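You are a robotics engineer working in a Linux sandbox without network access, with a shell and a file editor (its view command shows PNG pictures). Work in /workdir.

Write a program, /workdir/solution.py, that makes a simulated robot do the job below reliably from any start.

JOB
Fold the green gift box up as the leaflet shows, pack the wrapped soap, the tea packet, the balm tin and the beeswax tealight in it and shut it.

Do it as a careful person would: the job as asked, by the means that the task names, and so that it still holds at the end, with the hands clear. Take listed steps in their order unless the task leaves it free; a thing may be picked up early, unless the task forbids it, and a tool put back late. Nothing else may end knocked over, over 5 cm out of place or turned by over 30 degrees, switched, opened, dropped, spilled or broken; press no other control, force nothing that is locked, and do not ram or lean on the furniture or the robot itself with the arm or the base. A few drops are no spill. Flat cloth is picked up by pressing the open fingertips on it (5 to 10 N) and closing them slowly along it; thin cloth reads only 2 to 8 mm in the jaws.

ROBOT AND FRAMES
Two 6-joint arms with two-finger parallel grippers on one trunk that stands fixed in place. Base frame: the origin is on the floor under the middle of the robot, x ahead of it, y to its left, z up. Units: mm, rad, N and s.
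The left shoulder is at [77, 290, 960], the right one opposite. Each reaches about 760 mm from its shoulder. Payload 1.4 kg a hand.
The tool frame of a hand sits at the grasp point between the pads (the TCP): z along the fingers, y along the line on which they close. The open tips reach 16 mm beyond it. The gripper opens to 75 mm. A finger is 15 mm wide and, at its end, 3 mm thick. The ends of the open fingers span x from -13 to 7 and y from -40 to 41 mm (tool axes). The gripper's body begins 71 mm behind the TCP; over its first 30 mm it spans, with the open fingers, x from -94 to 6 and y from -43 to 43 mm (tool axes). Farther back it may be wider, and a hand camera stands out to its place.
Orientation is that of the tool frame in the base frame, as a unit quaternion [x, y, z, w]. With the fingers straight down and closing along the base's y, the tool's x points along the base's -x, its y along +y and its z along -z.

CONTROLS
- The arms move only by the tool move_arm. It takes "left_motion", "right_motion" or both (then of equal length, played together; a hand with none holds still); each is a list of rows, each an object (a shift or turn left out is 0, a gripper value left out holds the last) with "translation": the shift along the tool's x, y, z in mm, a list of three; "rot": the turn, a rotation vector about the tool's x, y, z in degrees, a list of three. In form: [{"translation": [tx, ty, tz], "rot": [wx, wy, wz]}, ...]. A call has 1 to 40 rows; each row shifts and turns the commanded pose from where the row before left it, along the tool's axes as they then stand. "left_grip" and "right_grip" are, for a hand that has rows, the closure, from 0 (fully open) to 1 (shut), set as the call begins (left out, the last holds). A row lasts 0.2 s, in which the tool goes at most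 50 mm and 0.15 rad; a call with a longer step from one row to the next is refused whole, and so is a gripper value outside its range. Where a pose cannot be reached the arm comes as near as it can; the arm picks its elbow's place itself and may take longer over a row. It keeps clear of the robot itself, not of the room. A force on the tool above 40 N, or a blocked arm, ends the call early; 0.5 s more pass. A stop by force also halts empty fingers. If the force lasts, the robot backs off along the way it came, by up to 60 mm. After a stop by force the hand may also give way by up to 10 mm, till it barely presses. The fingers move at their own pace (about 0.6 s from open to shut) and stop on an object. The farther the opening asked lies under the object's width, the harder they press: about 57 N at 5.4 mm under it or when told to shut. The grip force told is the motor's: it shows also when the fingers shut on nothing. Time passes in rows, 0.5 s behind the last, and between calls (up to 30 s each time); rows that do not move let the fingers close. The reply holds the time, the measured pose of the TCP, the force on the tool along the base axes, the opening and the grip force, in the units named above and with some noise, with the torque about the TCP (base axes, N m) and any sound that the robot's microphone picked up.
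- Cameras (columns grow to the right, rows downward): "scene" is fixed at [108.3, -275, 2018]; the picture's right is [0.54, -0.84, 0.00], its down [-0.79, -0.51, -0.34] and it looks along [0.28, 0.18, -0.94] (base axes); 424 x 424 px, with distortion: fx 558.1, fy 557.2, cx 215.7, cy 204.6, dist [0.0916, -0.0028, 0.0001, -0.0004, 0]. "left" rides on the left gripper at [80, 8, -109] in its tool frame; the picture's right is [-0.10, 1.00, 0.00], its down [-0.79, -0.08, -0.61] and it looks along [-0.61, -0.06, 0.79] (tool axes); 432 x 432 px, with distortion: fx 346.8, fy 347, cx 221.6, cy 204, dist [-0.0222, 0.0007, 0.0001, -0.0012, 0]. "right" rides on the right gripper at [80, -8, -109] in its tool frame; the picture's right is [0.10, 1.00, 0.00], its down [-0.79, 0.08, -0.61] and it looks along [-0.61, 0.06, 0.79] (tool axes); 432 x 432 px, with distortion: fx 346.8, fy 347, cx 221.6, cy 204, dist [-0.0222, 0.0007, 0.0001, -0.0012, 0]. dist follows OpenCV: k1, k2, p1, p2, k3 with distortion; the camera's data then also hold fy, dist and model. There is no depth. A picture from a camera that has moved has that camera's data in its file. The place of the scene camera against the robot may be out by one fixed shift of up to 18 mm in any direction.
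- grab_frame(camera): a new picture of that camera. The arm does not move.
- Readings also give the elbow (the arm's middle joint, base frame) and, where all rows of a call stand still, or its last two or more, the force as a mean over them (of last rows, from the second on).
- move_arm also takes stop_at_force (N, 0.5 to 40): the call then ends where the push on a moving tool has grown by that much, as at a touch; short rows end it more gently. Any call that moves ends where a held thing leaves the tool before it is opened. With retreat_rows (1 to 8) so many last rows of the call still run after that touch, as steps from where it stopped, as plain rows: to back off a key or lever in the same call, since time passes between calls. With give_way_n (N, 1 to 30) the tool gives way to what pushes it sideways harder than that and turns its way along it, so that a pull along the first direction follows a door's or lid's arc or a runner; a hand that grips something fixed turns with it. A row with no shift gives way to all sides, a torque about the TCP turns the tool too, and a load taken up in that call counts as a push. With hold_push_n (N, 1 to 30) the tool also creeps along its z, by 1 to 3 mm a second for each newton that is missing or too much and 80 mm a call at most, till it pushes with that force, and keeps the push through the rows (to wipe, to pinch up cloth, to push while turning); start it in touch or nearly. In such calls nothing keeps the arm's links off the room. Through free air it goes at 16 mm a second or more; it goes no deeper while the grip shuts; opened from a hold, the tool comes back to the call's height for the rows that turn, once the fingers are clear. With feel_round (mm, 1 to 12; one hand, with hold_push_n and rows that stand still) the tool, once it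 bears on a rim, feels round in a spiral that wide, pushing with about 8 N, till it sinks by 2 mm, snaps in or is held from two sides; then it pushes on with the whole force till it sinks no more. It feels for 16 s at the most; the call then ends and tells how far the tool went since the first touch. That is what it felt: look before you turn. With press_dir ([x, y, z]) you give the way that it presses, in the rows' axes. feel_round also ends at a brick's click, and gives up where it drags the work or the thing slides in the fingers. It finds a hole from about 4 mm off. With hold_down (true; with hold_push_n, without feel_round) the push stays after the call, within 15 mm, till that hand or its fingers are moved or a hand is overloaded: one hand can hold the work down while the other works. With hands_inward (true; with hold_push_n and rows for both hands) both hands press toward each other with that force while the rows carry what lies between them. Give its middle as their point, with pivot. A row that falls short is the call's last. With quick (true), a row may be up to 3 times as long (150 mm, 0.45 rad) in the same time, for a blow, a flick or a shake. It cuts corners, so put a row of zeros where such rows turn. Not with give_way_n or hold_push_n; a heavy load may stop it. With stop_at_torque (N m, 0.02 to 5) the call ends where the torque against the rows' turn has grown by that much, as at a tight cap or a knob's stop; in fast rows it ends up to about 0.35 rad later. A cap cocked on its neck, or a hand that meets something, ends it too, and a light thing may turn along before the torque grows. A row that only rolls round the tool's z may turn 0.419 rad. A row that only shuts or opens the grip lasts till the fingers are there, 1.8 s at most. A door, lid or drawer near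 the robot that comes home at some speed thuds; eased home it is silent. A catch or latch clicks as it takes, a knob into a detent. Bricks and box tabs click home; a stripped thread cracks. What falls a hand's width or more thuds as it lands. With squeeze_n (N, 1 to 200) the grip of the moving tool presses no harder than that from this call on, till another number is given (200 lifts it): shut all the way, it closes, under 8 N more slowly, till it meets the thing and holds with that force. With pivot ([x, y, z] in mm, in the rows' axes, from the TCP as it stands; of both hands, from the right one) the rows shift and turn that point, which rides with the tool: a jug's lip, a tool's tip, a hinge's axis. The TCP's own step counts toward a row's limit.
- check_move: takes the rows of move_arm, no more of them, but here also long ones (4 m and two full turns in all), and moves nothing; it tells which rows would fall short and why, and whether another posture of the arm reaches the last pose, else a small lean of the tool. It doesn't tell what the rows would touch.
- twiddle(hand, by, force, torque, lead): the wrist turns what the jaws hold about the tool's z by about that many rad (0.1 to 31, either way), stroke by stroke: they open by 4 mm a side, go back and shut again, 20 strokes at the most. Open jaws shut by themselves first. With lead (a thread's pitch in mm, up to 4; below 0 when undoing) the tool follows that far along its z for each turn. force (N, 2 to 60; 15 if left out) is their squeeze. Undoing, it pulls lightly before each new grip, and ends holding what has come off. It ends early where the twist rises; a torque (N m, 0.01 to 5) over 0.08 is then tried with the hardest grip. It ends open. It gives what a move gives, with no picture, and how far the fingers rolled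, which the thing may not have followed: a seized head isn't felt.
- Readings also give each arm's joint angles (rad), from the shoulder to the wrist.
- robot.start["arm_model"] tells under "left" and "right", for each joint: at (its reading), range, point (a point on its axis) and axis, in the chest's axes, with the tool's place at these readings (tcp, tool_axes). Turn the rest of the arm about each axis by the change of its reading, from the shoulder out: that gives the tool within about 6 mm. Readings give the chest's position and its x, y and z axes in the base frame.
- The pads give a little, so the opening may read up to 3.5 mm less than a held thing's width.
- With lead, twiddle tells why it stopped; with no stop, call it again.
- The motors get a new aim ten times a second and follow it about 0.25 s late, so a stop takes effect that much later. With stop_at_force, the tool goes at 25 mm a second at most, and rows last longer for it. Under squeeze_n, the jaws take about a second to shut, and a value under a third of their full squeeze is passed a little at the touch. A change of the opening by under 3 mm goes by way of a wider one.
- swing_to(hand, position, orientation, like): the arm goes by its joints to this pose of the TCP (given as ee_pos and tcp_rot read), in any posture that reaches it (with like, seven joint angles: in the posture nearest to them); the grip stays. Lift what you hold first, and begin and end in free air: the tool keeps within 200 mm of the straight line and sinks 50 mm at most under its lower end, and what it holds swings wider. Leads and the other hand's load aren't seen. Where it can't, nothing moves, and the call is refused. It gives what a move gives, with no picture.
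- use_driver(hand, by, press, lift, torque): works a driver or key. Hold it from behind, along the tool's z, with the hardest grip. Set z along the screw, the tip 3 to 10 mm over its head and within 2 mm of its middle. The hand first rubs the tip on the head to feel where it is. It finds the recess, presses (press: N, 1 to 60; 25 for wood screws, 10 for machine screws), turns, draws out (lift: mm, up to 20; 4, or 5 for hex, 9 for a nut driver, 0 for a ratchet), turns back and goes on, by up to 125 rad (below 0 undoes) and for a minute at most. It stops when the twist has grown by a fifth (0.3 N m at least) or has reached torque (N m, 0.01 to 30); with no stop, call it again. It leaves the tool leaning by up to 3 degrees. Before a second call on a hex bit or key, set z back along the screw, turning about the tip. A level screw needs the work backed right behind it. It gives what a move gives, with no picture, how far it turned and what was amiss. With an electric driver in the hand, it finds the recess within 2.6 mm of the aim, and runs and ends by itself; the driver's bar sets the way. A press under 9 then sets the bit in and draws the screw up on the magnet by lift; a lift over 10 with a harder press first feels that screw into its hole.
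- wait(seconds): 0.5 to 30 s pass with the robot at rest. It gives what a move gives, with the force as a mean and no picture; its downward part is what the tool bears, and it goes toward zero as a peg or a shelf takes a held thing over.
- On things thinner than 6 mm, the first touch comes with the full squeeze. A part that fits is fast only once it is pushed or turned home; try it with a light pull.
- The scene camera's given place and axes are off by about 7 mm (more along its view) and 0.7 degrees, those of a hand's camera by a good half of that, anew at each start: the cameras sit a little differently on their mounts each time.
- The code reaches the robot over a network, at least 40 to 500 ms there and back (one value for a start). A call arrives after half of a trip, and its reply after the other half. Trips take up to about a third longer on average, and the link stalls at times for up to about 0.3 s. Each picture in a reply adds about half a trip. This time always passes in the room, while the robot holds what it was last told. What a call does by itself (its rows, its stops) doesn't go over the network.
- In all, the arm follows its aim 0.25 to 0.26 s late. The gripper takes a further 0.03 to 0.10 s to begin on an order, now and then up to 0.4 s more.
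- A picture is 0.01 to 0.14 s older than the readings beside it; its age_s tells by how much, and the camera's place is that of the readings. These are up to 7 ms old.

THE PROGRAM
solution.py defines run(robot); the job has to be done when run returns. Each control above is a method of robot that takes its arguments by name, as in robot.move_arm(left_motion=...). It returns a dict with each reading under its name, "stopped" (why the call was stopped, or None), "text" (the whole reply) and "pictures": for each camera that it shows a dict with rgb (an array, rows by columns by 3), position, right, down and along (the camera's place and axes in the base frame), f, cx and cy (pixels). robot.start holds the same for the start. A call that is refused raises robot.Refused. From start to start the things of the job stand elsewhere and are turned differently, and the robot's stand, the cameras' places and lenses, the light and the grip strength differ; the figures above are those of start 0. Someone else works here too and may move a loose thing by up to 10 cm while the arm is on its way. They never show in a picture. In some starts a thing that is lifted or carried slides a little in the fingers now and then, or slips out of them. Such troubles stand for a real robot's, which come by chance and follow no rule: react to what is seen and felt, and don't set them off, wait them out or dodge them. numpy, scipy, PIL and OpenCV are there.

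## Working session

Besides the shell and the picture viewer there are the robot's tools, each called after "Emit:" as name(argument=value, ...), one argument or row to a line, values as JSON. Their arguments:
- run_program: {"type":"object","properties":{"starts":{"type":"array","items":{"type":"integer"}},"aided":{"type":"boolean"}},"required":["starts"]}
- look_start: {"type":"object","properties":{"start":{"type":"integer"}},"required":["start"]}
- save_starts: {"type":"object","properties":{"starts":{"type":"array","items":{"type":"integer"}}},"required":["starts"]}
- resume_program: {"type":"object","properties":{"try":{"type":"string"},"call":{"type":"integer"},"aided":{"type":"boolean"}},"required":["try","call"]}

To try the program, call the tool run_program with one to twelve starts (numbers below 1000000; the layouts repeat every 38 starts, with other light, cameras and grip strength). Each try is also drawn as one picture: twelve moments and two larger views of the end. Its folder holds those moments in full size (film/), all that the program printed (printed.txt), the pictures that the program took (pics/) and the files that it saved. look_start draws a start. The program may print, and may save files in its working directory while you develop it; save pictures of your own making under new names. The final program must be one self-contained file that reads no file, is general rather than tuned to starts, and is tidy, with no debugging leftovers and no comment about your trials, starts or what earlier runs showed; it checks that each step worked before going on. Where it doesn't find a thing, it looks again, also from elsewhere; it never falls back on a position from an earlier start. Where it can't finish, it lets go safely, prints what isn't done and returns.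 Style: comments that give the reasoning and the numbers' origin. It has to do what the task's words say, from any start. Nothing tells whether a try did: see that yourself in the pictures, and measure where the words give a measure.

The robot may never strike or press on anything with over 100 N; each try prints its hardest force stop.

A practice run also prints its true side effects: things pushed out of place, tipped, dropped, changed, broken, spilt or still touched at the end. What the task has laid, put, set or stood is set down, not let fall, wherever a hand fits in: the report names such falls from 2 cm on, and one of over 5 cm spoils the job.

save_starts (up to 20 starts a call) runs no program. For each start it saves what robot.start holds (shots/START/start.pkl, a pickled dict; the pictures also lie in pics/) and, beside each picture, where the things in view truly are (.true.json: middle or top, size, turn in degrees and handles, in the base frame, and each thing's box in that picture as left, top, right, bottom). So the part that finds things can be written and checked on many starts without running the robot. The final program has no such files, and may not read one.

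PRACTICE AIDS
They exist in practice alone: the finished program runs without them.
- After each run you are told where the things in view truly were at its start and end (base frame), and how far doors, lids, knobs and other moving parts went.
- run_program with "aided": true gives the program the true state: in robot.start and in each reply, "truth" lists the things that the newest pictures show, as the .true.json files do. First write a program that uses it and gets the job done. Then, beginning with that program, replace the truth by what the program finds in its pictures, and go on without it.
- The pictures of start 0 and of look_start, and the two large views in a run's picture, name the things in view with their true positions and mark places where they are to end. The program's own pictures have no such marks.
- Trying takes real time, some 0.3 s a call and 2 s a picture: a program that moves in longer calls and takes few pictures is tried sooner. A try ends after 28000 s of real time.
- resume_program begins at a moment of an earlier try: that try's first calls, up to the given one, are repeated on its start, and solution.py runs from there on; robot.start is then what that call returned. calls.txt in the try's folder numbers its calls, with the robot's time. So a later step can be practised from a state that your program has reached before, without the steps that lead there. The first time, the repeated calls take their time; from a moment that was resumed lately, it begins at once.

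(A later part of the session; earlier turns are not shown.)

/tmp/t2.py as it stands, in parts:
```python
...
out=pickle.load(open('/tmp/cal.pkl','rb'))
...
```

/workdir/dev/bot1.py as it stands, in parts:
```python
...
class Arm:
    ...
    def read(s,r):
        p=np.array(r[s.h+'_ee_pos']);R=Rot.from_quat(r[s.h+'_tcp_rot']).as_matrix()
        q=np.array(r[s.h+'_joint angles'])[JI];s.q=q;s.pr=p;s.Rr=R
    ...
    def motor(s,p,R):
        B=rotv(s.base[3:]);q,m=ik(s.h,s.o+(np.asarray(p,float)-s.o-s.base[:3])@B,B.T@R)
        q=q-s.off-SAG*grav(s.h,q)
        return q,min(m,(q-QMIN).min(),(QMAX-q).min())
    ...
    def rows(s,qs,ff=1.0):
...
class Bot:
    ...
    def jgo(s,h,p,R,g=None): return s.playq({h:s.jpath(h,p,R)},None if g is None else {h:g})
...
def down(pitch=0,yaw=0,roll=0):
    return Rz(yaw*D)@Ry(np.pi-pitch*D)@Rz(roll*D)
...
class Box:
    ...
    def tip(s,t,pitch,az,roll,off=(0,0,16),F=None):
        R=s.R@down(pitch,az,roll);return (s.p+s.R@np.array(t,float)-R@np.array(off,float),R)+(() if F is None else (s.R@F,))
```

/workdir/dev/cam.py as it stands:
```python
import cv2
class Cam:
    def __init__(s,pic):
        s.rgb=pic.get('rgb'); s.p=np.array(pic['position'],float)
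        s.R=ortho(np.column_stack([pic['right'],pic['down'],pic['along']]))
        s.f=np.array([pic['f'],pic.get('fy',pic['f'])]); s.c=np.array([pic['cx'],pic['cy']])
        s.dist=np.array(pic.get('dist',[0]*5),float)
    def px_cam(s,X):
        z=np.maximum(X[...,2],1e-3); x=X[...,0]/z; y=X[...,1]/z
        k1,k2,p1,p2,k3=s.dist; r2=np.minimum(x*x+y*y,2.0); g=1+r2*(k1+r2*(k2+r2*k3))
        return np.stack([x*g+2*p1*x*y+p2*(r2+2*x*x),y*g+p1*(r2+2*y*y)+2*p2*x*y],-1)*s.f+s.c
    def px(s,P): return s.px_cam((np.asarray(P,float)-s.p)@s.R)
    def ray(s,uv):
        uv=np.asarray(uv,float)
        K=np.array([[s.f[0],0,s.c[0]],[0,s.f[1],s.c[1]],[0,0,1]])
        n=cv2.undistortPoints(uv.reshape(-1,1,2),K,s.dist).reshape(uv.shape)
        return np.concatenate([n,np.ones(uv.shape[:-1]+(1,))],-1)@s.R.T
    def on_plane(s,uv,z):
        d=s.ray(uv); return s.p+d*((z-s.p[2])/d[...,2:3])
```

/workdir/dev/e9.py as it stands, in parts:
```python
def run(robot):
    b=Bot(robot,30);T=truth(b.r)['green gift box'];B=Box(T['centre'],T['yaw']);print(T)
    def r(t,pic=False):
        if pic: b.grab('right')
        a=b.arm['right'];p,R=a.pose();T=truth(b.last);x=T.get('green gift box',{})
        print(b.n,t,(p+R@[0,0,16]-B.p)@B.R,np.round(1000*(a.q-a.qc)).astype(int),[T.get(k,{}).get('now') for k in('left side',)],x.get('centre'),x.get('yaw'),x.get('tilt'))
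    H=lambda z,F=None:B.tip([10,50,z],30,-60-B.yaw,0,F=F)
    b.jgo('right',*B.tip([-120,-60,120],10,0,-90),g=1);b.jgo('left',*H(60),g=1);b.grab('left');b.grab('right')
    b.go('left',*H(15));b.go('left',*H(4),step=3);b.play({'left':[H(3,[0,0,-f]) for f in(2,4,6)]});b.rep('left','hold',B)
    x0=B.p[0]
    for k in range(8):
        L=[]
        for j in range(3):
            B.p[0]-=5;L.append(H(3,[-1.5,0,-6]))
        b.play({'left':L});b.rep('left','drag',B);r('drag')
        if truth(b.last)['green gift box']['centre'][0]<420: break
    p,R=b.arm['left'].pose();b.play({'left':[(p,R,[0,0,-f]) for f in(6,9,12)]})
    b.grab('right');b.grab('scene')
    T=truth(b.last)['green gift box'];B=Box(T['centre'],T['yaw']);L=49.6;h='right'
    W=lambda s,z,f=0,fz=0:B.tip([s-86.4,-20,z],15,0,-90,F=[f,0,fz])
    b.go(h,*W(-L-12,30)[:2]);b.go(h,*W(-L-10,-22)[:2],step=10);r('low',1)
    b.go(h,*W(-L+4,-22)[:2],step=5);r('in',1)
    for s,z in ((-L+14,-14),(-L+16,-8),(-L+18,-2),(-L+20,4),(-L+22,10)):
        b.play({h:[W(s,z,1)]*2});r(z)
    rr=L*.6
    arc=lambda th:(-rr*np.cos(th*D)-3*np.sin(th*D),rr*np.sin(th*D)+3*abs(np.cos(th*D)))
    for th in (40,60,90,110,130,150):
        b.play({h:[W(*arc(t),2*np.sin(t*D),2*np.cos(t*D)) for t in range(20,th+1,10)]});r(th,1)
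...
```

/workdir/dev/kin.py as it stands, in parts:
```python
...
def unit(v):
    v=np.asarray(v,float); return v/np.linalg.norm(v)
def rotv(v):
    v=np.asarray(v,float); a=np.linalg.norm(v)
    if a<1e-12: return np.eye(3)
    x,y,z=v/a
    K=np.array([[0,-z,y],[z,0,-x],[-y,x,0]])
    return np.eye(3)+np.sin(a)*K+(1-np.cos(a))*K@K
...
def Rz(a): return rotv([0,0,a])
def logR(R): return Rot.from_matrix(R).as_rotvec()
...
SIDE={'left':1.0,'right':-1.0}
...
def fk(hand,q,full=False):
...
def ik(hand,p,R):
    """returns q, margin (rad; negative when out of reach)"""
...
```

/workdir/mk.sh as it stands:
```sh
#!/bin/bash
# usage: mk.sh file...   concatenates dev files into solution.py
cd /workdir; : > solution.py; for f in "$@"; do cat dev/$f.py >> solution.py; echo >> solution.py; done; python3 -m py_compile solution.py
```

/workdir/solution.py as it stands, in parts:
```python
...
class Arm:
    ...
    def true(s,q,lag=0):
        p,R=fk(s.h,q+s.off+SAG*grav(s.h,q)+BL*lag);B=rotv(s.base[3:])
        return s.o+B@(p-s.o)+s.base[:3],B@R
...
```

Emit:
run_program(
  starts=[30],
  aided=true,
)

```text
start 30: the program ran to its end; ended at 6 s after 2 calls; force stops 0; side effects: none; picture: runs/016_start30/film.png
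truly, at the start (base frame, mm): green gift box middle [461.0, -73.0, 731.0], turned -14.0 degrees; wrapped soap middle [544.0, 277.0, 739.0], turned -166.0 degrees; green gift box inside top [461.0, -71.0, 733.0], turned -14.0 degrees; tea packet middle [379.0, 274.0, 739.0], turned -30.0 degrees; balm tin middle [352.0, 152.0, 739.0], turned 116.0 degrees; beeswax tealight middle [454.0, 390.0, 738.0], turned 155.0 degrees; green gift box left side middle [353.0, -46.0, 731.0], turned to 0.0 degrees (shut 90.0, open 0.0); green gift box left front ear middle [330.0, -138.0, 731.0], turned to -0.0 degrees (shut 90.0, open 0.0); green gift box left back ear middle [376.0, 45.0, 731.0], turned to 0.0 degrees (shut 90.0, open 0.0); green gift box front wall middle [438.0, -164.0, 731.0], turned to -0.0 degrees (shut 90.0, open 0.0); green gift box wall top middle [431.0, -191.0, 731.0], turned to -0.0 degrees (shut 90.0, open 0.0); green gift box left lid wing middle [409.0, 131.0, 731.0], turned to 0.0 degrees (shut 90.0, open 0.0); green gift box inner wall middle [424.0, -217.0, 731.0], turned to -0.0 degrees (shut 90.0, open 0.0); green gift box back wall middle [484.0, 18.0, 731.0], turned to -0.0 degrees (shut 90.0, open 0.0); green gift box lid flap middle [527.0, 185.0, 731.0], turned to 0.0 degrees (shut 90.0, open 0.0); green gift box lid middle [506.0, 104.0, 731.0], turned to -0.0 degrees (shut 90.0, open 0.0)
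truly, at the end (base frame, mm): green gift box middle [461.0, -73.0, 731.0], turned -14.0 degrees; wrapped soap middle [544.0, 277.0, 739.0], turned -166.0 degrees; green gift box inside top [461.0, -71.0, 733.0], turned -14.0 degrees; tea packet middle [379.0, 274.0, 739.0], turned -30.0 degrees; balm tin middle [352.0, 152.0, 739.0], turned 116.0 degrees; beeswax tealight middle [454.0, 390.0, 738.0], turned 155.0 degrees; green gift box back wall middle [484.0, 18.0, 731.0], turned to -0.0 degrees (shut 90.0, open 0.0); green gift box left front ear middle [330.0, -138.0, 731.0], turned to -0.0 degrees (shut 90.0, open 0.0); green gift box left back ear middle [376.0, 45.0, 731.0], turned to 0.0 degrees (shut 90.0, open 0.0); green gift box right back ear middle [592.0, -10.0, 731.0], turned to 0.0 degrees (shut 90.0, open 0.0); green gift box left side middle [353.0, -46.0, 731.0], turned to 0.0 degrees (shut 90.0, open 0.0); green gift box right side middle [569.0, -100.0, 731.0], turned to 0.0 degrees (shut 90.0, open 0.0); green gift box lid middle [506.0, 104.0, 731.0], turned to -0.0 degrees (shut 90.0, open 0.0); green gift box front wall middle [438.0, -164.0, 731.0], turned to -0.0 degrees (shut 90.0, open 0.0); green gift box left lid wing middle [409.0, 131.0, 731.0], turned to 0.0 degrees (shut 90.0, open 0.0); green gift box right lid wing middle [604.0, 82.0, 731.0], turned to 0.0 degrees (shut 90.0, open 0.0)
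truly, parts that move: green gift box left side turns from 90 (shut) to 0 (open) degrees: 0 at the start, 0 to 0 on the way, 0 at the end; green gift box left front ear turns from 90 (shut) to 0 (open) degrees: -0 at the start, -0 to -0 on the way, -0 at the end; green gift box left back ear turns from 90 (shut) to 0 (open) degrees: 0 at the start, 0 to 0 on the way, 0 at the end; green gift box front wall turns from 90 (shut) to 0 (open) degrees: -0 at the start, -0 to -0 on the way, -0 at the end; green gift box wall top turns from 90 (shut) to 0 (open) degrees: -0 at the start, -0 to -0 on the way, -0 at the end; green gift box left lid wing turns from 90 (shut) to 0 (open) degrees: 0 at the start, 0 to 0 on the way, 0 at the end; green gift box inner wall turns from 90 (shut) to 0 (open) degrees: -0 at the start, -0 to -0 on the way, -0 at the end; green gift box back wall turns from 90 (shut) to 0 (open) degrees: -0 at the start, -0 to -0 on the way, -0 at the end
{'name': 'green gift box', 'centre': [461.0, -73.0, 731.0], 'size': [173.0, 138.0, 3.0], 'yaw': -14.0, 'tilt': 0, 'foot_top_z': [730.0, 733.0]}
['left hand out of reach, approached as far as the arm can: row 12 (row 12: the arm would meet the other arm; short by 3.0 mm and 0.017 rad)']
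```

```bash
cd /workdir; cat > dev/e10.py <<'E'
def run(robot):
    b=Bot(robot,30);rng=np.random.default_rng(int(b.r['left_ee_pos'][0]*10));out=[]
    def check(h,wp):
        a=b.arm[h];p0,R0=fk(h,a.qc);rows=[];Q=[]
        for p,R in wp:
            rows.append({'translation':(R0.T@(p-p0)).tolist(),'rot':(logR(R0.T@R)/D).tolist()});p0,R0=p,R;Q.append(ik(h,p,R)[0])
        try: t=robot.check_move(**{h+'_motion':rows})['text']
        except robot.Refused as e: t='REFUSED '+str(e)
        out.append(dict(h=h,Q=np.array(Q),other=b.arm['left' if h=='right' else 'right'].qc.copy(),text=t,op=(b.r['left_opening'],b.r['right_opening'])))
        return t
    def ln(h,p0,R0,p,R,n):
        w=logR(R0.T@R);return [(p0+(p-p0)*k/n,R0@rotv(w*k/n)) for k in range(1,n+1)]
    def rnd(h,az0):
        while True:
            R=down(rng.uniform(0,55),az0+rng.uniform(-80,80),0);R=R@Rz(rng.uniform(-180,180)*D);yield R
    b.jgo('left',[300,380,950],down(10,0));b.jgo('right',[400,-330,880],down(20,0))
    for k in range(90):
        for R in rnd('right',30):
            y=rng.uniform(-450,100);z=rng.uniform(700,800);p1=np.array([380,y,z]);p2=np.array([90,y,z])
            p0,R0=fk('right',b.arm['right'].qc);wp=ln('right',p0,R0,p1,R,6)+ln('right',p1,R,p2,R,34)
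            if min(ik('right',*w)[1] for w in wp[:28])>0.06: break
        t=check('right',wp)
        if k<3: print(t)
    for j in range(8):
        b.jgo('right',[400,-330,880],down(20,0),g=j%2)
        for R in rnd('left',-50):
            pl=np.array([420,0,860.])
            if ik('left',pl,R)[1]>0.15: break
        b.jgo('left',pl,R,g=j//2%2)
        for k in range(30):
            for R in rnd('right',50):
                p2=pl+rng.normal(0,1,3)*[25,10,15];a=rng.uniform(-50,50)*D;p1=p2+220*np.array([np.sin(a),-np.cos(a),0])
                p0,R0=fk('right',b.arm['right'].qc);wp=ln('right',p0,R0,p1,R,6)+ln('right',p1,R,p2,R,34)
                if min(ik('right',*w)[1] for w in wp)>0.06: break
            t=check('right',wp)
            if k<1 and j<2: print(t)
    pickle.dump(out,open('chk.pkl','wb'))
E
./mk.sh kin cam cal0 bot1 e10
```

```text
(no output)
```

Emit:
run_program(
  starts=[30],
)

```text
start 30: the program ran to its end; ended at 131 s after 348 calls; force stops 0; side effects: none; picture: runs/017_start30/film.png
truly, at the start (base frame, mm): green gift box middle [461.0, -73.0, 731.0], turned -14.0 degrees; wrapped soap middle [544.0, 277.0, 739.0], turned -166.0 degrees; green gift box inside top [461.0, -71.0, 733.0], turned -14.0 degrees; tea packet middle [379.0, 274.0, 739.0], turned -30.0 degrees; balm tin middle [352.0, 152.0, 739.0], turned 116.0 degrees; beeswax tealight middle [454.0, 390.0, 738.0], turned 155.0 degrees; green gift box left side middle [353.0, -46.0, 731.0], turned to 0.0 degrees (shut 90.0, open 0.0); green gift box left front ear middle [330.0, -138.0, 731.0], turned to -0.0 degrees (shut 90.0, open 0.0); green gift box left back ear middle [376.0, 45.0, 731.0], turned to 0.0 degrees (shut 90.0,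 open 0.0); green gift box front wall middle [438.0, -164.0, 731.0], turned to -0.0 degrees (shut 90.0, open 0.0); green gift box wall top middle [431.0, -191.0, 731.0], turned to -0.0 degrees (shut 90.0, open 0.0); green gift box left lid wing middle [409.0, 131.0, 731.0], turned to 0.0 degrees (shut 90.0, open 0.0); green gift box inner wall middle [424.0, -217.0, 731.0], turned to -0.0 degrees (shut 90.0, open 0.0); green gift box back wall middle [484.0, 18.0, 731.0], turned to -0.0 degrees (shut 90.0, open 0.0); green gift box lid flap middle [527.0, 185.0, 731.0], turned to 0.0 degrees (shut 90.0, open 0.0); green gift box lid middle [506.0, 104.0, 731.0], turned to -0.0 degrees (shut 90.0, open 0.0)
truly, at the end (base frame, mm): green gift box middle [461.0, -73.0, 731.0], turned -14.0 degrees; wrapped soap middle [544.0, 277.0, 739.0], turned -166.0 degrees; green gift box inside top [461.0, -71.0, 733.0], turned -14.0 degrees; tea packet middle [379.0, 274.0, 739.0], turned -30.0 degrees; balm tin middle [352.0, 152.0, 739.0], turned 116.0 degrees; beeswax tealight middle [454.0, 390.0, 738.0], turned 155.0 degrees; green gift box left back ear middle [376.0, 45.0, 731.0], turned to 0.0 degrees (shut 90.0, open 0.0); green gift box back wall middle [484.0, 18.0, 731.0], turned to -0.0 degrees (shut 90.0, open 0.0); green gift box left side middle [353.0, -46.0, 731.0], turned to 0.0 degrees (shut 90.0, open 0.0); green gift box left lid wing middle [409.0, 131.0, 731.0], turned to 0.0 degrees (shut 90.0, open 0.0); green gift box lid middle [506.0, 104.0, 731.0], turned to -0.0 degrees (shut 90.0, open 0.0); green gift box inner wall middle [424.0, -217.0, 731.0], turned to -0.0 degrees (shut 90.0, open 0.0); green gift box left front ear middle [330.0, -138.0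, 731.0], turned to -0.0 degrees (shut 90.0, open 0.0); green gift box front wall middle [438.0, -164.0, 731.0], turned to -0.0 degrees (shut 90.0, open 0.0); green gift box wall top middle [431.0, -191.0, 731.0], turned to -0.0 degrees (shut 90.0, open 0.0); green gift box right back ear middle [592.0, -10.0, 731.0], turned to 0.0 degrees (shut 90.0, open 0.0)
truly, parts that move: green gift box left side turns from 90 (shut) to 0 (open) degrees: 0 at the start, 0 to 0 on the way, 0 at the end; green gift box left front ear turns from 90 (shut) to 0 (open) degrees: -0 at the start, -0 to -0 on the way, -0 at the end; green gift box left back ear turns from 90 (shut) to 0 (open) degrees: 0 at the start, 0 to 0 on the way, 0 at the end; green gift box front wall turns from 90 (shut) to 0 (open) degrees: -0 at the start, -0 to -0 on the way, -0 at the end; green gift box wall top turns from 90 (shut) to 0 (open) degrees: -0 at the start, -0 to -0 on the way, -0 at the end; green gift box left lid wing turns from 90 (shut) to 0 (open) degrees: 0 at the start, 0 to 0 on the way, 0 at the end; green gift box inner wall turns from 90 (shut) to 0 (open) degrees: -0 at the start, -0 to -0 on the way, -0 at the end; green gift box back wall turns from 90 (shut) to 0 (open) degrees: -0 at the start, -0 to -0 on the way, -0 at the end
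right hand would fall short: row 16, 17, 18, 19, 20, 21, 22, 23, 24, 25, 26, 27, 28, 29, 30, 31, 32, 33, 34, 35, 36, 37, 38, 39, 40 (row 16: the arm would meet the robot's body; short by 10.0 mm and 0.0 rad; no clear posture reaches the last pose from here)
right hand would fall short: row 24, 25, 26, 27, 28, 29, 30, 31, 32, 33, 34, 35, 36, 37, 38, 39, 40 (row 24: the arm would meet the robot's body; short by 4.0 mm and 0.0 rad; no clear posture reaches the last pose from here)
right hand would fall short: row 19, 20, 21, 22, 23, 24, 25, 26, 27, 28, 29, 30, 31, 32, 33, 34, 35, 36, 37, 38, 39, 40 (row 19: the arm would meet the robot's body; short by 4.0 mm and 0.0 rad; no clear posture reaches the last pose from here)
right hand would fall short: row 13, 14, 15, 16, 17, 18, 19, 20, 21, 22, 23, 24, 25, 26, 27, 28, 29, 30, 31, 32, 33, 34, 35, 36, 37, 38, 39, 40 (row 13: the arm would meet the other arm; short by 7.0 mm and 0.0 rad; no clear posture reaches the last pose from here; it does with the tool turned by [-0.262, -0.454, -0.017] rad about the base axes)
right hand would fall short: row 37, 38, 39, 40 (row 37: the arm would meet the other arm; short by 3.0 mm and 0.0 rad; no clear posture reaches the last pose from here; it does with the tool turned by [0.209, -0.07, 0.14] rad about the base axes)
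```

```bash
cd /workdir; cat > /tmp/c1.py <<'E'
exec(open('/workdir/dev/off.py').read())
import re
from scipy.optimize import least_squares
O=pickle.load(open('/workdir/runs/017_start30/chk.pkl','rb'))
S=[]
for o in O:
    m=re.search(r'\(row (\d+): ([^;]*); short by ([\d.]+) mm and ([\d.]+)',o['text'])
    if not m: S.append((None,o['text'][:40],None,o));continue
    k=int(m[1])-1;S.append((k,m[2],float(m[3]),o))
import collections;print(collections.Counter(s[1] for s in S))
def bq(k,short,o):
    Q=o['Q'];p1=fk('right',Q[k])[0];p0=fk('right',Q[k-1])[0];L=np.linalg.norm(p1-p0)
    f=np.clip(short/L,0,1);return Q[k]*(1-f)+Q[k-1]*f
def segs(h,q,op):
    p,R,P,A=fk(h,q,True);T=lambda v:p+R@np.array(v,float)
    f=unit(P[3]-P[2]);n=np.cross(A[1],f)
    return p,R,P,A
body=[(bq(k,sh,o),o) for k,w,sh,o in S if k is not None and k>5 and 'body' in w]
for q,o in body[:60]:
    p,R,P,A=fk('right',q,True)
    print('el',P[2].round(),'p3',P[3].round(),'w',P[4].round(),'mot',(p+R@[-44,0,-75]).round(),'cam',(p+R@[80,-8,-109]).round(),'yax',R[:,1].round(1))
E
python3 /tmp/c1.py
```

```text
Counter({'the arm would meet the other arm': 170, "the arm would meet the robot's body": 92, 'every row is in reach': 68})
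el [ 158. -145. 1167.] p3 [ 171. -125.  916.] w [196. -86. 858.] mot [239. -46. 788.] cam [ 309. -150.  817.] yax [-0.6 -0.5 -0.6]
el [ 159. -499. 1130.] p3 [ 197. -576.  893.] w [ 177. -535.  835.] mot [ 212. -471.  781.] cam [ 163. -407.  882.] yax [ 0.9 -0.1  0.4]
el [ 110. -217. 1213.] p3 [ 128. -187.  963.] w [ 153. -146.  906.] mot [ 217. -125.  845.] cam [ 209. -253.  842.] yax [-0.7  0.1 -0.7]
el [ 153.  -89. 1119.] p3 [207.  36. 906.] w [199.  18. 835.] mot [258. -23. 778.] cam [ 223. -113.  863.] yax [-0.8 -0.2 -0.6]
el [ 142. -270. 1215.] p3 [ 232. -238.  982.] w [ 241. -234.  909.] mot [ 240. -198.  825.] cam [ 193. -106.  902.] yax [0.9 0.3 0.1]
el [ 126. -198. 1204.] p3 [ 222.  -49. 1024.] w [229. -38. 951.] mot [238. -24. 861.] cam [125.  30. 893.] yax [0.5 0.8 0.2]
el [ 137. -364. 1212.] p3 [ 194. -411.  970.] w [ 215. -429.  902.] mot [ 256. -433.  821.] cam [ 189. -323.  820.] yax [0.8 0.4 0.4]
el [ 156. -396. 1197.] p3 [ 189. -429.  950.] w [ 207. -446.  880.] mot [ 258. -431.  806.] cam [ 189. -323.  822.] yax [0.7 0.3 0.6]
el [ 159. -447. 1172.] p3 [ 214. -529.  940.] w [ 209. -523.  867.] mot [ 236. -494.  784.] cam [ 187. -390.  842.] yax [0.9 0.2 0.4]
el [ 170. -140. 1158.] p3 [242. -36. 940.] w [249. -26. 867.] mot [296. -43. 790.] cam [ 188. -113.  780.] yax [-0.4  0.8 -0.4]
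el [  89. -319. 1224.] p3 [ 225. -409. 1032.] w [ 230. -412.  958.] mot [ 240. -411.  867.] cam [ 186. -298.  898.] yax [0.9 0.3 0.1]
el [ 142.  -65. 1092.] p3 [201. 103. 913.] w [198.  95. 840.] mot [241.  71. 763.] cam [329.  58. 856.] yax [-0.3 -0.9  0.1]
el [ 206. -255. 1188.] p3 [ 302. -226.  957.] w [ 313. -222.  884.] mot [ 307. -164.  814.] cam [ 187. -207.  833.] yax [-0.1  0.8  0.6]
el [ 220. -306. 1183.] p3 [ 300. -308.  944.] w [ 302. -308.  870.] mot [ 303. -304.  779.] cam [ 187. -261.  813.] yax [0.4 0.9 0. ]
el [ 152. -173. 1186.] p3 [ 257.  -27. 1009.] w [261. -21. 936.] mot [281. -23. 846.] cam [176. -97. 860.] yax [-0.5  0.8 -0.1]
el [ 124. -189. 1201.] p3 [176. -98. 972.] w [190. -74. 903.] mot [246. -71. 831.] cam [ 190. -187.  827.] yax [-0.7  0.4 -0.5]
el [ 106. -240. 1218.] p3 [ 201. -118. 1019.] w [219. -94. 951.] mot [273. -94. 877.] cam [ 190. -191.  859.] yax [-0.6  0.7 -0.4]
el [ 135. -119. 1157.] p3 [205.  51. 985.] w [203.  47. 911.] mot [231.  31. 826.] cam [258. -77. 892.] yax [-0.9 -0.3 -0.2]
el [ 115. -348. 1219.] p3 [ 176. -401.  980.] w [ 187. -410.  907.] mot [ 220. -397.  823.] cam [ 234. -284.  883.] yax [ 0.9 -0.3  0.3]
el [ 106. -308. 1223.] p3 [ 260. -334. 1025.] w [ 251. -332.  952.] mot [ 244. -305.  865.] cam [ 155. -398.  879.] yax [-0.6  0.7  0.3]
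el [ 115. -258. 1219.] p3 [ 245. -156. 1029.] w [ 272. -136.  963.] mot [ 310. -118.  882.] cam [ 188. -149.  855.] yax [-0.2  1.   0.1]
el [ 217. -331. 1184.] p3 [ 321. -351.  955.] w [ 302. -347.  883.] mot [ 291. -295.  809.] cam [ 187. -370.  812.] yax [-0.4  0.7  0.6]
el [ 190. -344. 1196.] p3 [ 285. -377.  965.] w [ 297. -380.  892.] mot [ 310. -387.  802.] cam [ 189. -346.  815.] yax [ 0.4  0.9 -0. ]
el [ 135.  -98. 1137.] p3 [199.  76. 966.] w [206.  95. 895.] mot [224. 116. 808.] cam [307.  22. 840.] yax [-0.7 -0.6 -0.3]
el [ 154. -172. 1185.] p3 [232. -64. 970.] w [256. -31. 909.] mot [245.  32. 844.] cam [338. -47. 800.] yax [-0.7 -0.5 -0.4]
el [ 165. -317. 1209.] p3 [ 262. -333.  977.] w [ 270. -334.  904.] mot [ 286. -294.  824.] cam [ 188. -375.  802.] yax [-0.6  0.8  0.3]
el [ 170. -128. 1149.] p3 [264.  18. 967.] w [260.  12. 893.] mot [310. -28. 828.] cam [190. -71. 809.] yax [-0.1  0.8 -0.6]
el [ 272. -278. 1140.] p3 [ 285. -277.  888.] w [ 287. -277.  814.] mot [ 281. -207.  756.] cam [ 184. -190.  839.] yax [0.7 0.5 0.6]
el [ 205. -201. 1173.] p3 [ 293. -142.  945.] w [ 314. -128.  875.] mot [301. -67. 808.] cam [ 183. -103.  844.] yax [0.  0.7 0.7]
el [ 198. -123. 1127.] p3 [258. -47. 894.] w [249. -59. 821.] mot [ 297. -111.  765.] cam [ 186. -174.  783.] yax [-0.3  0.5 -0.8]
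el [ 151. -119. 1151.] p3 [201. -20. 925.] w [215.   8. 857.] mot [213.  50. 776.] cam [332.   3. 787.] yax [-0.4 -0.8 -0.4]
el [ 167. -112. 1136.] p3 [264.  58. 976.] w [271.  70. 904.] mot [286.  81. 814.] cam [189.  -2. 822.] yax [-0.6  0.8 -0. ]
el [ 137. -416. 1195.] p3 [ 208. -521.  977.] w [ 199. -508.  905.] mot [ 231. -468.  829.] cam [ 176. -374.  897.] yax [0.9 0.1 0.4]
el [ 214. -336. 1185.] p3 [ 289. -353.  945.] w [ 300. -356.  872.] mot [ 314. -356.  781.] cam [ 190. -387.  796.] yax [-0.2  1.  -0. ]
el [ 208. -384. 1177.] p3 [ 301. -436.  949.] w [ 279. -424.  879.] mot [ 293. -355.  821.] cam [ 173. -338.  866.] yax [0.4 0.5 0.7]
el [ 187. -333. 1200.] p3 [ 296. -362.  974.] w [ 290. -361.  901.] mot [ 287. -342.  811.] cam [ 187. -420.  833.] yax [-0.5  0.8  0.2]
el [ 178.  -81. 1092.] p3 [279. 105. 955.] w [277. 101. 881.] mot [288.  90. 791.] cam [187.  16. 823.] yax [-0.6  0.8 -0.2]
el [ 139. -128. 1163.] p3 [ 229.   70. 1036.] w [234.  80. 963.] mot [242.  92. 873.] cam [154.  -2. 887.] yax [-0.7  0.7  0. ]
el [ 177. -417. 1180.] p3 [ 248. -489.  949.] w [ 233. -474.  878.] mot [ 230. -441.  793.] cam [ 173. -556.  787.] yax [-0.9  0.5  0.2]
el [ 257. -414. 1124.] p3 [ 214. -389.  876.] w [ 193. -377.  806.] mot [ 199. -320.  735.] cam [ 214. -247.  840.] yax [ 1.  -0.2 -0.1]
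el [ 190. -426. 1169.] p3 [ 249. -484.  931.] w [ 225. -461.  865.] mot [ 224. -408.  791.] cam [ 102. -448.  808.] yax [-0.1  0.8  0.6]
el [ 146.  -54. 1069.] p3 [210. 128. 907.] w [199.  96. 841.] mot [256.  48. 788.] cam [232. -27. 890.] yax [-0.8 -0.4 -0.5]
el [ 186.  -80. 1083.] p3 [295. 109. 956.] w [295. 110. 882.] mot [318.  98. 794.] cam [189.  98. 796.] yax [ 0.1  1.  -0.1]
el [ 135.  -97. 1136.] p3 [185.  38. 929.] w [195.  65. 861.] mot [244.  80. 786.] cam [224. -47. 788.] yax [-0.8  0.2 -0.5]
el [ 165. -355. 1205.] p3 [ 260. -405.  977.] w [ 240. -395.  906.] mot [ 238. -346.  829.] cam [ 201. -265.  922.] yax [1.  0.2 0.1]
el [  87. -267. 1223.] p3 [ 189. -142. 1029.] w [ 199. -130.  957.] mot [ 233. -135.  872.] cam [ 141. -225.  877.] yax [-0.6  0.7 -0.3]
el [ 181. -422. 1176.] p3 [ 258. -500.  949.] w [ 234. -475.  883.] mot [ 225. -428.  806.] cam [ 106. -470.  834.] yax [-0.1  0.8  0.5]
el [ 161. -133. 1158.] p3 [236.  -9. 951.] w [257.  26. 890.] mot [281.  71. 814.] cam [185.  -7. 779.] yax [-0.6  0.7  0.2]
el [ 160. -156. 1174.] p3 [222. -65. 947.] w [254. -19. 899.] mot [307.  27. 841.] cam [192.  83. 833.] yax [0.3 0.6 0.7]
el [ 158. -118. 1146.] p3 [253.  57. 990.] w [260.  70. 918.] mot [310.  60. 842.] cam [191.  24. 808.] yax [-0.2  1.  -0.2]
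el [ 137. -172. 1190.] p3 [ 231.  -15. 1017.] w [240.  -1. 945.] mot [241.  21. 856.] cam [145. -64. 868.] yax [-0.6  0.8  0.2]
el [ 170. -177. 1181.] p3 [253. -84. 962.] w [257. -80. 888.] mot [ 306. -118.  822.] cam [ 190. -174.  815.] yax [-0.3  0.7 -0.6]
el [ 191. -146. 1151.] p3 [301. -17. 964.] w [302. -17. 890.] mot [303. -15. 799.] cam [187.  31. 833.] yax [0.4 0.9 0. ]
el [ 141. -115. 1152.] p3 [ 228.   84. 1025.] w [230.  88. 951.] mot [242.  89. 861.] cam [156.  -4. 882.] yax [-0.7  0.7 -0.1]
el [ 156. -159. 1177.] p3 [240. -36. 974.] w [240. -36. 900.] mot [242. -38. 808.] cam [ 307. -143.  846.] yax [-0.9 -0.5 -0. ]
el [ 139. -123. 1159.] p3 [194.   2. 947.] w [205.  26. 878.] mot [219.  55. 793.] cam [332.   8. 832.] yax [-0.3 -0.9 -0.4]
el [ 170. -377. 1198.] p3 [ 239. -426.  960.] w [ 234. -422.  887.] mot [ 245. -393.  801.] cam [ 128. -447.  803.] yax [-0.3  0.9  0.3]
el [ 208. -452. 1141.] p3 [ 193. -436.  889.] w [ 230. -474.  838.] mot [ 302. -484.  783.] cam [ 293. -357.  805.] yax [ 0.6 -0.2  0.8]
el [ 102. -241. 1219.] p3 [ 191. -115. 1019.] w [215. -80. 959.] mot [231. -29. 885.] cam [ 207. -148.  840.] yax [-1.   0.3 -0. ]
el [ 121. -214. 1210.] p3 [ 229.  -61. 1041.] w [238. -49. 968.] mot [229. -20. 882.] cam [ 293. -131.  874.] yax [-0.9 -0.4 -0.1]
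```

```bash
cd /workdir; cat >> /tmp/c1.py <<'E'
print('-----')
arms=[(bq(k,sh,o),o) for k,w,sh,o in S if k is not None and k>0 and 'other' in w and sh<45]
def balls(h,q,op):
    p,R,P,A=fk(h,q,True);s=SIDE[h];L=[];G=[]
    def seg(a,b,n,g):
        for t in np.linspace(0,1,n): L.append(np.array(a)*(1-t)+np.array(b)*t);G.append(g)
    T=lambda *v:p+R@np.array(v,float)
    for k in(1,-1):
        seg(T(0,k*(op/2+2),10),T(-4,k*(op/2+3),-8),3,0)
        seg(T(-10,k*(op/2+5),-25),T(-25,k*(op/2+8),-45),3,1)
        seg(T(-20,k*20,-72),T(-68,k*20,-72),3,2)
    seg(T(-44,0,-100),T(-44,0,-166),4,3)
    seg(T(80,8*s,-109),T(80,8*s,-109),1,4)
    seg(T(60,6*s,-107),T(0,0,-105),4,5)
    seg(P[4],P[3],4,6)
    f=unit(P[3]-P[2]);seg(P[3],P[2],10,7);seg(P[2],P[1],8,8)
    return np.array(L),np.array(G)
BA=[(balls('right',q,o['op'][1]),balls('left',o['other'],o['op'][0])) for q,o in arms]
BB=[balls('right',q,o['op'][1]) for q,o in body]
r0=np.array([10,18,32,36,28,14,38,42,45.])
def res(x,det=False):
    r=x[:9];out=[];who=[]
    for (a,ga),(b,gb) in BA:
        d=np.linalg.norm(a[:,None]-b[None],axis=2)-r[ga][:,None]-r[gb][None];out.append(d.min());i=np.unravel_index(d.argmin(),d.shape);who.append((ga[i[0]],gb[i[1]]))
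    for a,g in BB:
        m=g<8;e=np.maximum(np.c_[a[:,0]-x[9],np.abs(a[:,1])-x[10],a[:,2]-x[11]],0)
        d=np.linalg.norm(e,axis=1)-r[g];d[~m]=999;out.append(d.min());who.append((g[d.argmin()],-1))
    if det: return np.array(out),who
    return np.r_[out,(r-r0)*.3]
f=least_squares(res,np.r_[r0,160,400,860],loss='soft_l1',f_scale=3);print(f.x)
o,w=res(f.x,True);n=len(BA);print(np.sort(o[:n]).round(),np.sort(o[n:]).round())
for k in sorted(set(w)):
    v=o[[i for i,u in enumerate(w) if u==k]];print(tuple(int(t) for t in k),len(v),v.mean().round(1),v.min().round(1),v.max().round(1))
E
python3 /tmp/c1.py | sed -n '/-----/,$p'
```

```text
-----
[ 11.1    6.3   14.44  18.68  14.    11.73  29.7   71.91  45.   174.91 505.77 845.9 ]
[-73. -57. -31. -26. -23. -23. -23. -20. -19. -19. -19. -19. -18. -18. -18. -17. -17. -17. -17. -16. -16. -16. -15. -15. -13. -13. -12. -12. -12. -12. -12. -12. -12. -10. -10.  -9.  -9.  -9.  -9.
  -8.  -8.  -8.  -8.  -7.  -7.  -7.  -7.  -7.  -6.  -6.  -6.  -6.  -6.  -6.  -6.  -6.  -6.  -6.  -5.  -5.  -5.  -5.  -4.  -4.  -4.  -4.  -3.  -3.  -3.  -3.  -3.  -3.  -2.  -2.  -2.  -1.  -1.  -1.
  -1.  -1.  -0.   0.   0.   0.   0.   1.   1.   1.   1.   1.   1.   1.   2.   2.   2.   2.   2.   2.   2.   2.   2.   3.   3.   3.   3.   3.   4.   4.   4.   5.   5.   5.   5.   5.   5.   6.   6.
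   6.   6.   6.   6.   6.   7.   7.   7.   7.   7.   7.   7.   8.   8.   8.   8.   9.  10.  11.  11.  11.  12.  12.  12.  12.  12.  13.  13.  13.  14.  14.  15.  16.  16.  16.  17.  18.  18.  19.
  25.  25.  26.  26.  27.  32.  37.  40.  41.  42.  55.  58.  68.  75.] [-25. -22. -14. -14. -14. -14. -11.  -9.  -8.  -8.  -8.  -6.  -6.  -6.  -6.  -6.  -5.  -5.  -5.  -5.  -5.  -5.  -4.  -4.  -4.  -4.  -3.  -3.  -3.  -3.  -2.  -2.  -2.  -2.  -2.  -2.  -2.  -2.  -2.
  -2.  -2.  -1.  -1.  -1.  -0.  -0.  -0.   0.   0.   0.   0.   1.   1.   1.   1.   1.   2.   2.   2.   2.   2.   2.   2.   3.   3.   4.   4.   4.   5.   5.   6.   6.   6.   7.   8.   8.   8.   9.
   9.   9.  10.  13.  13.  17.  18.  18.  19.  24.  24.  25.]
(0, -1) 18 1.9 -11.1 18.0
(0, 0) 13 -1.1 -19.4 24.7
(0, 1) 2 -8.5 -9.4 -7.7
(0, 2) 2 9.7 -12.2 31.5
(1, -1) 5 7.3 -3.0 13.4
(1, 0) 1 -5.5 -5.5 -5.5
(1, 1) 1 -2.3 -2.3 -2.3
(1, 2) 5 -3.3 -17.5 11.3
(2, -1) 10 11.6 -6.3 25.1
(2, 0) 2 23.2 4.5 42.0
(2, 1) 6 3.8 -12.4 13.0
(2, 2) 43 1.6 -23.2 54.6
(2, 4) 2 -6.9 -15.4 1.6
(2, 5) 5 -11.6 -17.5 1.5
(3, -1) 1 10.2 10.2 10.2
(3, 4) 5 0.9 -19.1 14.7
(3, 5) 1 -12.3 -12.3 -12.3
(4, -1) 45 -1.4 -14.0 17.4
(4, 2) 1 67.8 67.8 67.8
(4, 3) 3 -1.8 -6.7 7.2
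(4, 5) 2 2.5 0.4 4.7
(4, 6) 4 6.0 2.7 7.8
(5, 1) 1 -0.8 -0.8 -0.8
(5, 2) 8 1.1 -5.9 7.3
(5, 5) 3 0.9 0.6 1.2
(6, -1) 7 -3.6 -6.1 4.4
(6, 2) 1 25.9 25.9 25.9
(7, -1) 4 -15.3 -25.0 -4.9
(7, 4) 3 52.7 25.5 74.6
(7, 7) 56 -2.2 -73.1 25.4
```

```bash
cd /workdir; cat > /tmp/c2.py <<'E'
src=open('/tmp/c1.py').read().split("for q,o in body[:60]")[0];exec(src)
arms=[(bq(k,sh,o),o,k,sh) for k,w,sh,o in S if k is not None and k>0 and 'other' in w]
def balls(h,q,op):
    p,R,P,A=fk(h,q,True);s=SIDE[h];L=[]
    def seg(a,b,n,g,r0,r1=None):
        for t in np.linspace(0,1,n): L.append(np.r_[np.array(a)*(1-t)+np.array(b)*t,g,r0+((r1 or r0)-r0)*t])
    T=lambda *v:p+R@np.array(v,float)
    for k in(1,-1):
        seg(T(0,k*(op/2+2),11),T(-3,k*(op/2+5),-45),6,0,6,13)
        seg(T(-10,k*(op/2+3),-2),T(-80,k*(op/2+10),-58),7,1,7,16)
        seg(T(-12,k*(26+op/4),-72),T(-76,k*(26+op/4),-72),4,2,18)
    seg(T(-12,0,-72),T(-76,0,-72),4,2,18)
    seg(T(-44,0,-100),T(-44,0,-166),4,3,32)
    seg(T(80,8*s,-109),T(80,8*s,-109),1,4,20)
    seg(T(60,6*s,-107),T(0,0,-105),4,5,10)
    seg(P[4],P[3],4,6,34)
    seg(P[3],P[2],10,7,36);seg(P[2],P[1],8,8,42)
    return np.array(L)
out=[]
for q,o,k,sh in arms:
    a=balls('right',q,o['op'][1]);b=balls('left',o['other'],o['op'][0])
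    d=np.linalg.norm(a[:,None,:3]-b[None,:,:3],axis=2)-a[:,4][:,None]-b[:,4][None];i=np.unravel_index(d.argmin(),d.shape)
    out.append((d.min(),int(a[i[0],3]),int(b[i[1],3]),k,sh,round(o['op'][0]),round(o['op'][1])))
out.sort();print(np.array([x[0] for x in out]).round())
for x in out[-22:]: print(x)
o=[]
for q,oo in body:
    a=balls('right',q,oo['op'][1]);a=a[a[:,3]<8]
    e=np.maximum(np.c_[a[:,0]-160,np.abs(a[:,1])-420,a[:,2]-860],0);d=np.linalg.norm(e,axis=1)-a[:,4];o.append((round(d.min()),int(a[d.argmin(),3]),*a[d.argmin(),:3].round().tolist()))
o.sort();print(o[:12],o[-15:],np.median([x[0] for x in o]))
E
python3 /tmp/c2.py
```

```text
Counter({'the arm would meet the other arm': 170, "the arm would meet the robot's body": 92, 'every row is in reach': 68})
[-48. -38. -38. -35. -34. -33. -32. -31. -31. -30. -30. -30. -29. -29. -28. -28. -27. -27. -27. -27. -27. -27. -26. -26. -26. -26. -26. -26. -26. -26. -25. -25. -25. -25. -25. -25. -25. -24. -24.
 -24. -24. -24. -24. -23. -23. -23. -23. -23. -23. -23. -23. -23. -23. -22. -22. -22. -22. -22. -21. -21. -21. -21. -21. -20. -20. -20. -20. -20. -20. -20. -19. -19. -19. -19. -18. -18. -18. -18.
 -18. -17. -17. -17. -17. -17. -17. -16. -16. -16. -16. -15. -15. -15. -15. -14. -14. -14. -13. -13. -13. -13. -12. -12. -12. -12. -12. -11. -11. -11. -11. -10. -10. -10. -10.  -9.  -9.  -9.  -9.
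  -8.  -7.  -6.  -6.  -6.  -6.  -5.  -5.  -5.  -5.  -5.  -5.  -5.  -4.  -4.  -3.  -3.  -3.  -3.  -2.  -1.  -1.   1.   2.   4.   5.   6.   6.   7.   7.  11.  11.  11.  12.  12.  13.  14.  18.  18.
  18.  19.  19.  21.  22.  26.  28.  35.  36.  36.  39.  42.  59.  66.]
(np.float64(10.860404569185171), 2, 1, 21, 5.0, 0, 75)
(np.float64(10.989262234997504), 2, 1, 7, 4.0, 75, 0)
(np.float64(11.747764359845643), 0, 1, 27, 5.0, 0, 0)
(np.float64(12.188902596278425), 2, 2, 16, 5.0, 75, 0)
(np.float64(13.4689835564158), 2, 1, 19, 6.0, 0, 75)
(np.float64(14.117455281047917), 2, 2, 14, 6.0, 75, 0)
(np.float64(17.616483801023982), 2, 2, 16, 7.0, 0, 0)
(np.float64(17.672382414974038), 2, 2, 7, 5.0, 75, 75)
(np.float64(18.441175441487758), 2, 2, 17, 5.0, 75, 0)
(np.float64(19.322265323033633), 2, 2, 16, 3.0, 0, 0)
(np.float64(19.41797053130624), 2, 2, 19, 6.0, 0, 0)
(np.float64(20.94901600424285), 2, 1, 12, 6.0, 75, 75)
(np.float64(22.374185409150932), 2, 1, 7, 3.0, 75, 75)
(np.float64(26.4787397154685), 2, 1, 12, 9.0, 75, 0)
(np.float64(27.801696656354395), 2, 4, 25, 3.0, 75, 0)
(np.float64(34.74601208078468), 3, 2, 5, 35.0, 75, 0)
(np.float64(35.90214394554987), 6, 2, 5, 27.0, 75, 75)
(np.float64(36.34869699220668), 2, 1, 5, 13.0, 75, 75)
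(np.float64(38.6013641497305), 4, 2, 7, 6.0, 75, 0)
(np.float64(41.5663565366614), 6, 4, 14, 3.0, 75, 0)
(np.float64(59.40620754326959), 3, 4, 12, 9.0, 75, 0)
(np.float64(66.47112396824703), 3, 4, 14, 5.0, 75, 0)
[(-18, 2, 158.0, -301.0, 743.0), (-15, 2, 163.0, -35.0, 771.0), (-15, 4, 151.0, -88.0, 865.0), (-14, 1, 162.0, 29.0, 748.0), (-12, 4, 145.0, -64.0, 868.0), (-9, 2, 169.0, -371.0, 782.0), (-8, 4, 172.0, -65.0, 711.0), (-7, 2, 171.0, 111.0, 793.0), (-5, 2, 173.0, -411.0, 799.0), (-5, 4, 160.0, -184.0, 875.0), (-5, 4, 173.0, -338.0, 866.0), (-5, 6, 181.0, 87.0, 879.0)] [(9, 4, 189.0, -111.0, 808.0), (9, 4, 189.0, -2.0, 822.0), (9, 4, 189.0, 98.0, 796.0), (10, 2, 188.0, -44.0, 850.0), (10, 4, 188.0, -389.0, 868.0), (10, 4, 190.0, -387.0, 796.0), (10, 4, 190.0, -191.0, 859.0), (10, 4, 190.0, -187.0, 827.0), (10, 4, 190.0, -174.0, 815.0), (10, 4, 190.0, -71.0, 809.0), (11, 4, 191.0, 24.0, 808.0), (11, 7, 193.0, -436.0, 889.0), (12, 2, 190.0, -46.0, 841.0), (12, 4, 192.0, 83.0, 833.0), (15, 2, 182.0, -444.0, 818.0)] 6.0
```

```bash
cd /workdir; cat > dev/col.py <<'E'
def _hand_balls(op,s):
    L=[]
    def seg(a,b,n,r0,r1=None):
        for t in np.linspace(0,1,n): L.append(np.r_[np.array(a)*(1-t)+np.array(b)*t,r0+((r1 or r0)-r0)*t])
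    for k in(1,-1):
        seg((0,k*(op/2+2),11),(-3,k*(op/2+5),-45),6,6,13)
        seg((-10,k*(op/2+3),-2),(-80,k*(op/2+10),-58),7,7,16)
        seg((-12,k*44,-72),(-76,k*44,-72),4,18)
    seg((-12,0,-72),(-76,0,-72),4,22)
    seg((-44,0,-100),(-44,0,-166),4,32)
    seg((80,8*s,-109),(80,8*s,-109),1,20)
    seg((60,6*s,-107),(0,0,-105),4,10)
    return np.array(L)
def balls(h,q,op=0):
    p,R,P,A=fk(h,q[:6],True);H=_hand_balls(op,SIDE[h]);H[:,:3]=H[:,:3]@R.T+p
    t=np.linspace(0,1,7)[:,None]
    return np.vstack([H,np.c_[P[4]+(P[3]-P[4])*t[::3],[34]*3],np.c_[P[3]+(P[2]-P[3])*t,[36]*7]])
def gap(a,b): return (np.linalg.norm(a[:,None,:3]-b[None,:,:3],axis=2)-a[:,3:]-b[:,3]).min()
def body_gap(a):
    e=np.maximum(np.c_[a[:,0]-160,np.abs(a[:,1])-420,a[:,2]-860],0)
    return (np.linalg.norm(e,axis=1)-a[:,3]).min()
E
cat > /tmp/fake.py <<'E'
# dry run: checks reach and clearances only
import sys,pickle,glob,json
import numpy as np
src=open('/workdir/solution.py').read();G={};exec(open('/workdir/dev/kin.py').read(),G);exec(open('/workdir/dev/col.py').read(),G);exec(src,G)
from scipy.spatial.transform import Rotation as Rot
st=int(sys.argv[1]);d=pickle.load(open(f'/workdir/shots/{st}/start.pkl','rb'))
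d['truth']=[t for f in glob.glob(f'/workdir/shots/{st}/pics/*.true.json') for t in json.load(open(f))['things']]
P={h:G['fk'](h,np.array(d[h+'_joint angles'])[G['JI']]) for h in('left','right')};N=[0]
class R:
    start=d
    class Refused(Exception): pass
    def move_arm(s,**k):
        N[0]+=1;n=max(len(k.get(h+'_motion',[])) for h in P);worst=[999,999,999]
        for h in P:
            if h+'_grip' in k: d[h+'_opening']=75*(1-k[h+'_grip'])
        for i in range(n):
            B={}
            for h in P:
                if h+'_motion' in k:
                    r=k[h+'_motion'][i];p,Rm=P[h];P[h]=(p+Rm@np.array(r['translation']),Rm@G['rotv'](np.array(r['rot'])*G['D']))
                q,m=G['ik'](h,*P[h]);B[h]=G['balls'](h,q,d[h+'_opening']);worst[2]=min(worst[2],m);worst[1]=min(worst[1],G['body_gap'](B[h]))
                qq=np.zeros(7);qq[G['JI']]=q;d[h+'_joint angles']=qq.tolist();d[h+'_ee_pos']=P[h][0].tolist();d[h+'_tcp_rot']=Rot.from_matrix(P[h][1]).as_quat().tolist()
            worst[0]=min(worst[0],G['gap'](B['left'],B['right']))
        if worst[0]<20 or worst[1]<12 or worst[2]<0.03: print('WARN move',N[0],'arms %.0f body %.0f reach %.2f'%tuple(worst))
        return d
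    def grab_frame(s,**k): return d
    def wait(s,**k): return d
G['Bot'].rep=lambda *a,**k:None;G['Bot'].hinges=lambda *a,**k:None;G['Bot'].save=lambda s:None
G['run'](R())
E
sed -i 's/B.tip(\[-120,-60,120\],10,0,-90)/B.tip([-150,-110,120],10,0,-90)/; s/for k in range(8):/for k in range(4):/; s/s-86.4,-20,z/s-86.4,-45,z/; s/\[10,50,z\],30,-60-B.yaw/[30,55,z],35,-75-B.yaw/' dev/e9.py; ./mk.sh kin cam cal0 bot1 e9; python3 /tmp/fake.py 30 | grep -E 'REACH|WARN'
```

```text
WARN move 11 arms 15 body 67 reach 0.85
WARN move 12 arms -12 body 63 reach 0.98
WARN move 13 arms -25 body 80 reach 1.02
WARN move 14 arms -16 body 104 reach 1.07
WARN move 15 arms -11 body 106 reach 1.07
WARN move 16 arms -6 body 108 reach 1.08
WARN move 17 arms -0 body 110 reach 1.08
WARN move 18 arms 6 body 112 reach 1.09
WARN move 19 arms 7 body 103 reach 1.08
WARN move 20 arms -15 body 82 reach 1.02
WARN move 21 arms 8 body 109 reach 1.07
WARN move 22 arms -15 body 82 reach 1.02
WARN move 23 arms 8 body 109 reach 1.06
WARN move 24 arms -15 body 82 reach 1.02
WARN move 25 arms 8 body 109 reach 1.06
WARN move 26 arms -15 body 82 reach 1.02
WARN move 27 arms 8 body 109 reach 1.06
WARN move 28 arms -15 body 82 reach 1.02
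WARN move 29 arms 8 body 109 reach 1.06
WARN move 30 arms -15 body 82 reach 1.02
```

```bash
cd /workdir; cat >> dev/col.py <<'E'
def pick_hold(b,h,B,pts,others,ops=0,pitches=(15,30,45)):
    o='left' if h=='right' else 'right';O=[balls(o,b.arm[o].motor(*w[:2])[0],ops) for w in others];best=[]
    for t in pts:
        w=B.p+B.R@[t[0],t[1],0]-b.arm[h].o;rad=np.arctan2(w[1],w[0])/D-B.yaw
        for pit in pitches:
            for da in(-60,-30,0,30,60):
                for roll in(0,45,-45,90,-90):
                    q,m=b.arm[h].motor(*B.tip([t[0],t[1],3],pit,rad+da,roll))
                    if m<0.15: continue
                    a=balls(h,q)
                    if body_gap(a)<25 or (a[:,2]-a[:,3])[6:].min()<722: continue
                    g=min(gap(a,x) for x in O);best.append((min(g,45)-pit*.3-abs(da)*.05,g,t,pit,rad+da,roll))
    best.sort(key=lambda v:-v[0]);print('hold',best[0]);return best[0][2:]
E
python3 - <<'E'
s=open('/workdir/dev/e9.py').read()
s=s.replace("    H=lambda z,F=None:B.tip([30,55,z],35,-75-B.yaw,0,F=F)\n","""    t,pit,az,roll=pick_hold(b,'left',B,[(x,y) for x in(0,30,60) for y in(20,55)],[B.tip([x,-45,z],15,0,-90) for x,z in((-140,-10),(-100,25),(-60,15))])
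    H=lambda z,F=None:B.tip([*t,z],pit,az,roll,F=F)
""")
open('/workdir/dev/e9.py','w').write(s)
E
./mk.sh kin cam cal0 col bot1 e9; python3 /tmp/fake.py 30 | grep -E 'REACH|WARN|hold'
```

```text
hold (np.float64(32.4042030900148), np.float64(44.4042030900148), (30, 55), 30, np.float64(-82.3981559338404), -90)
```

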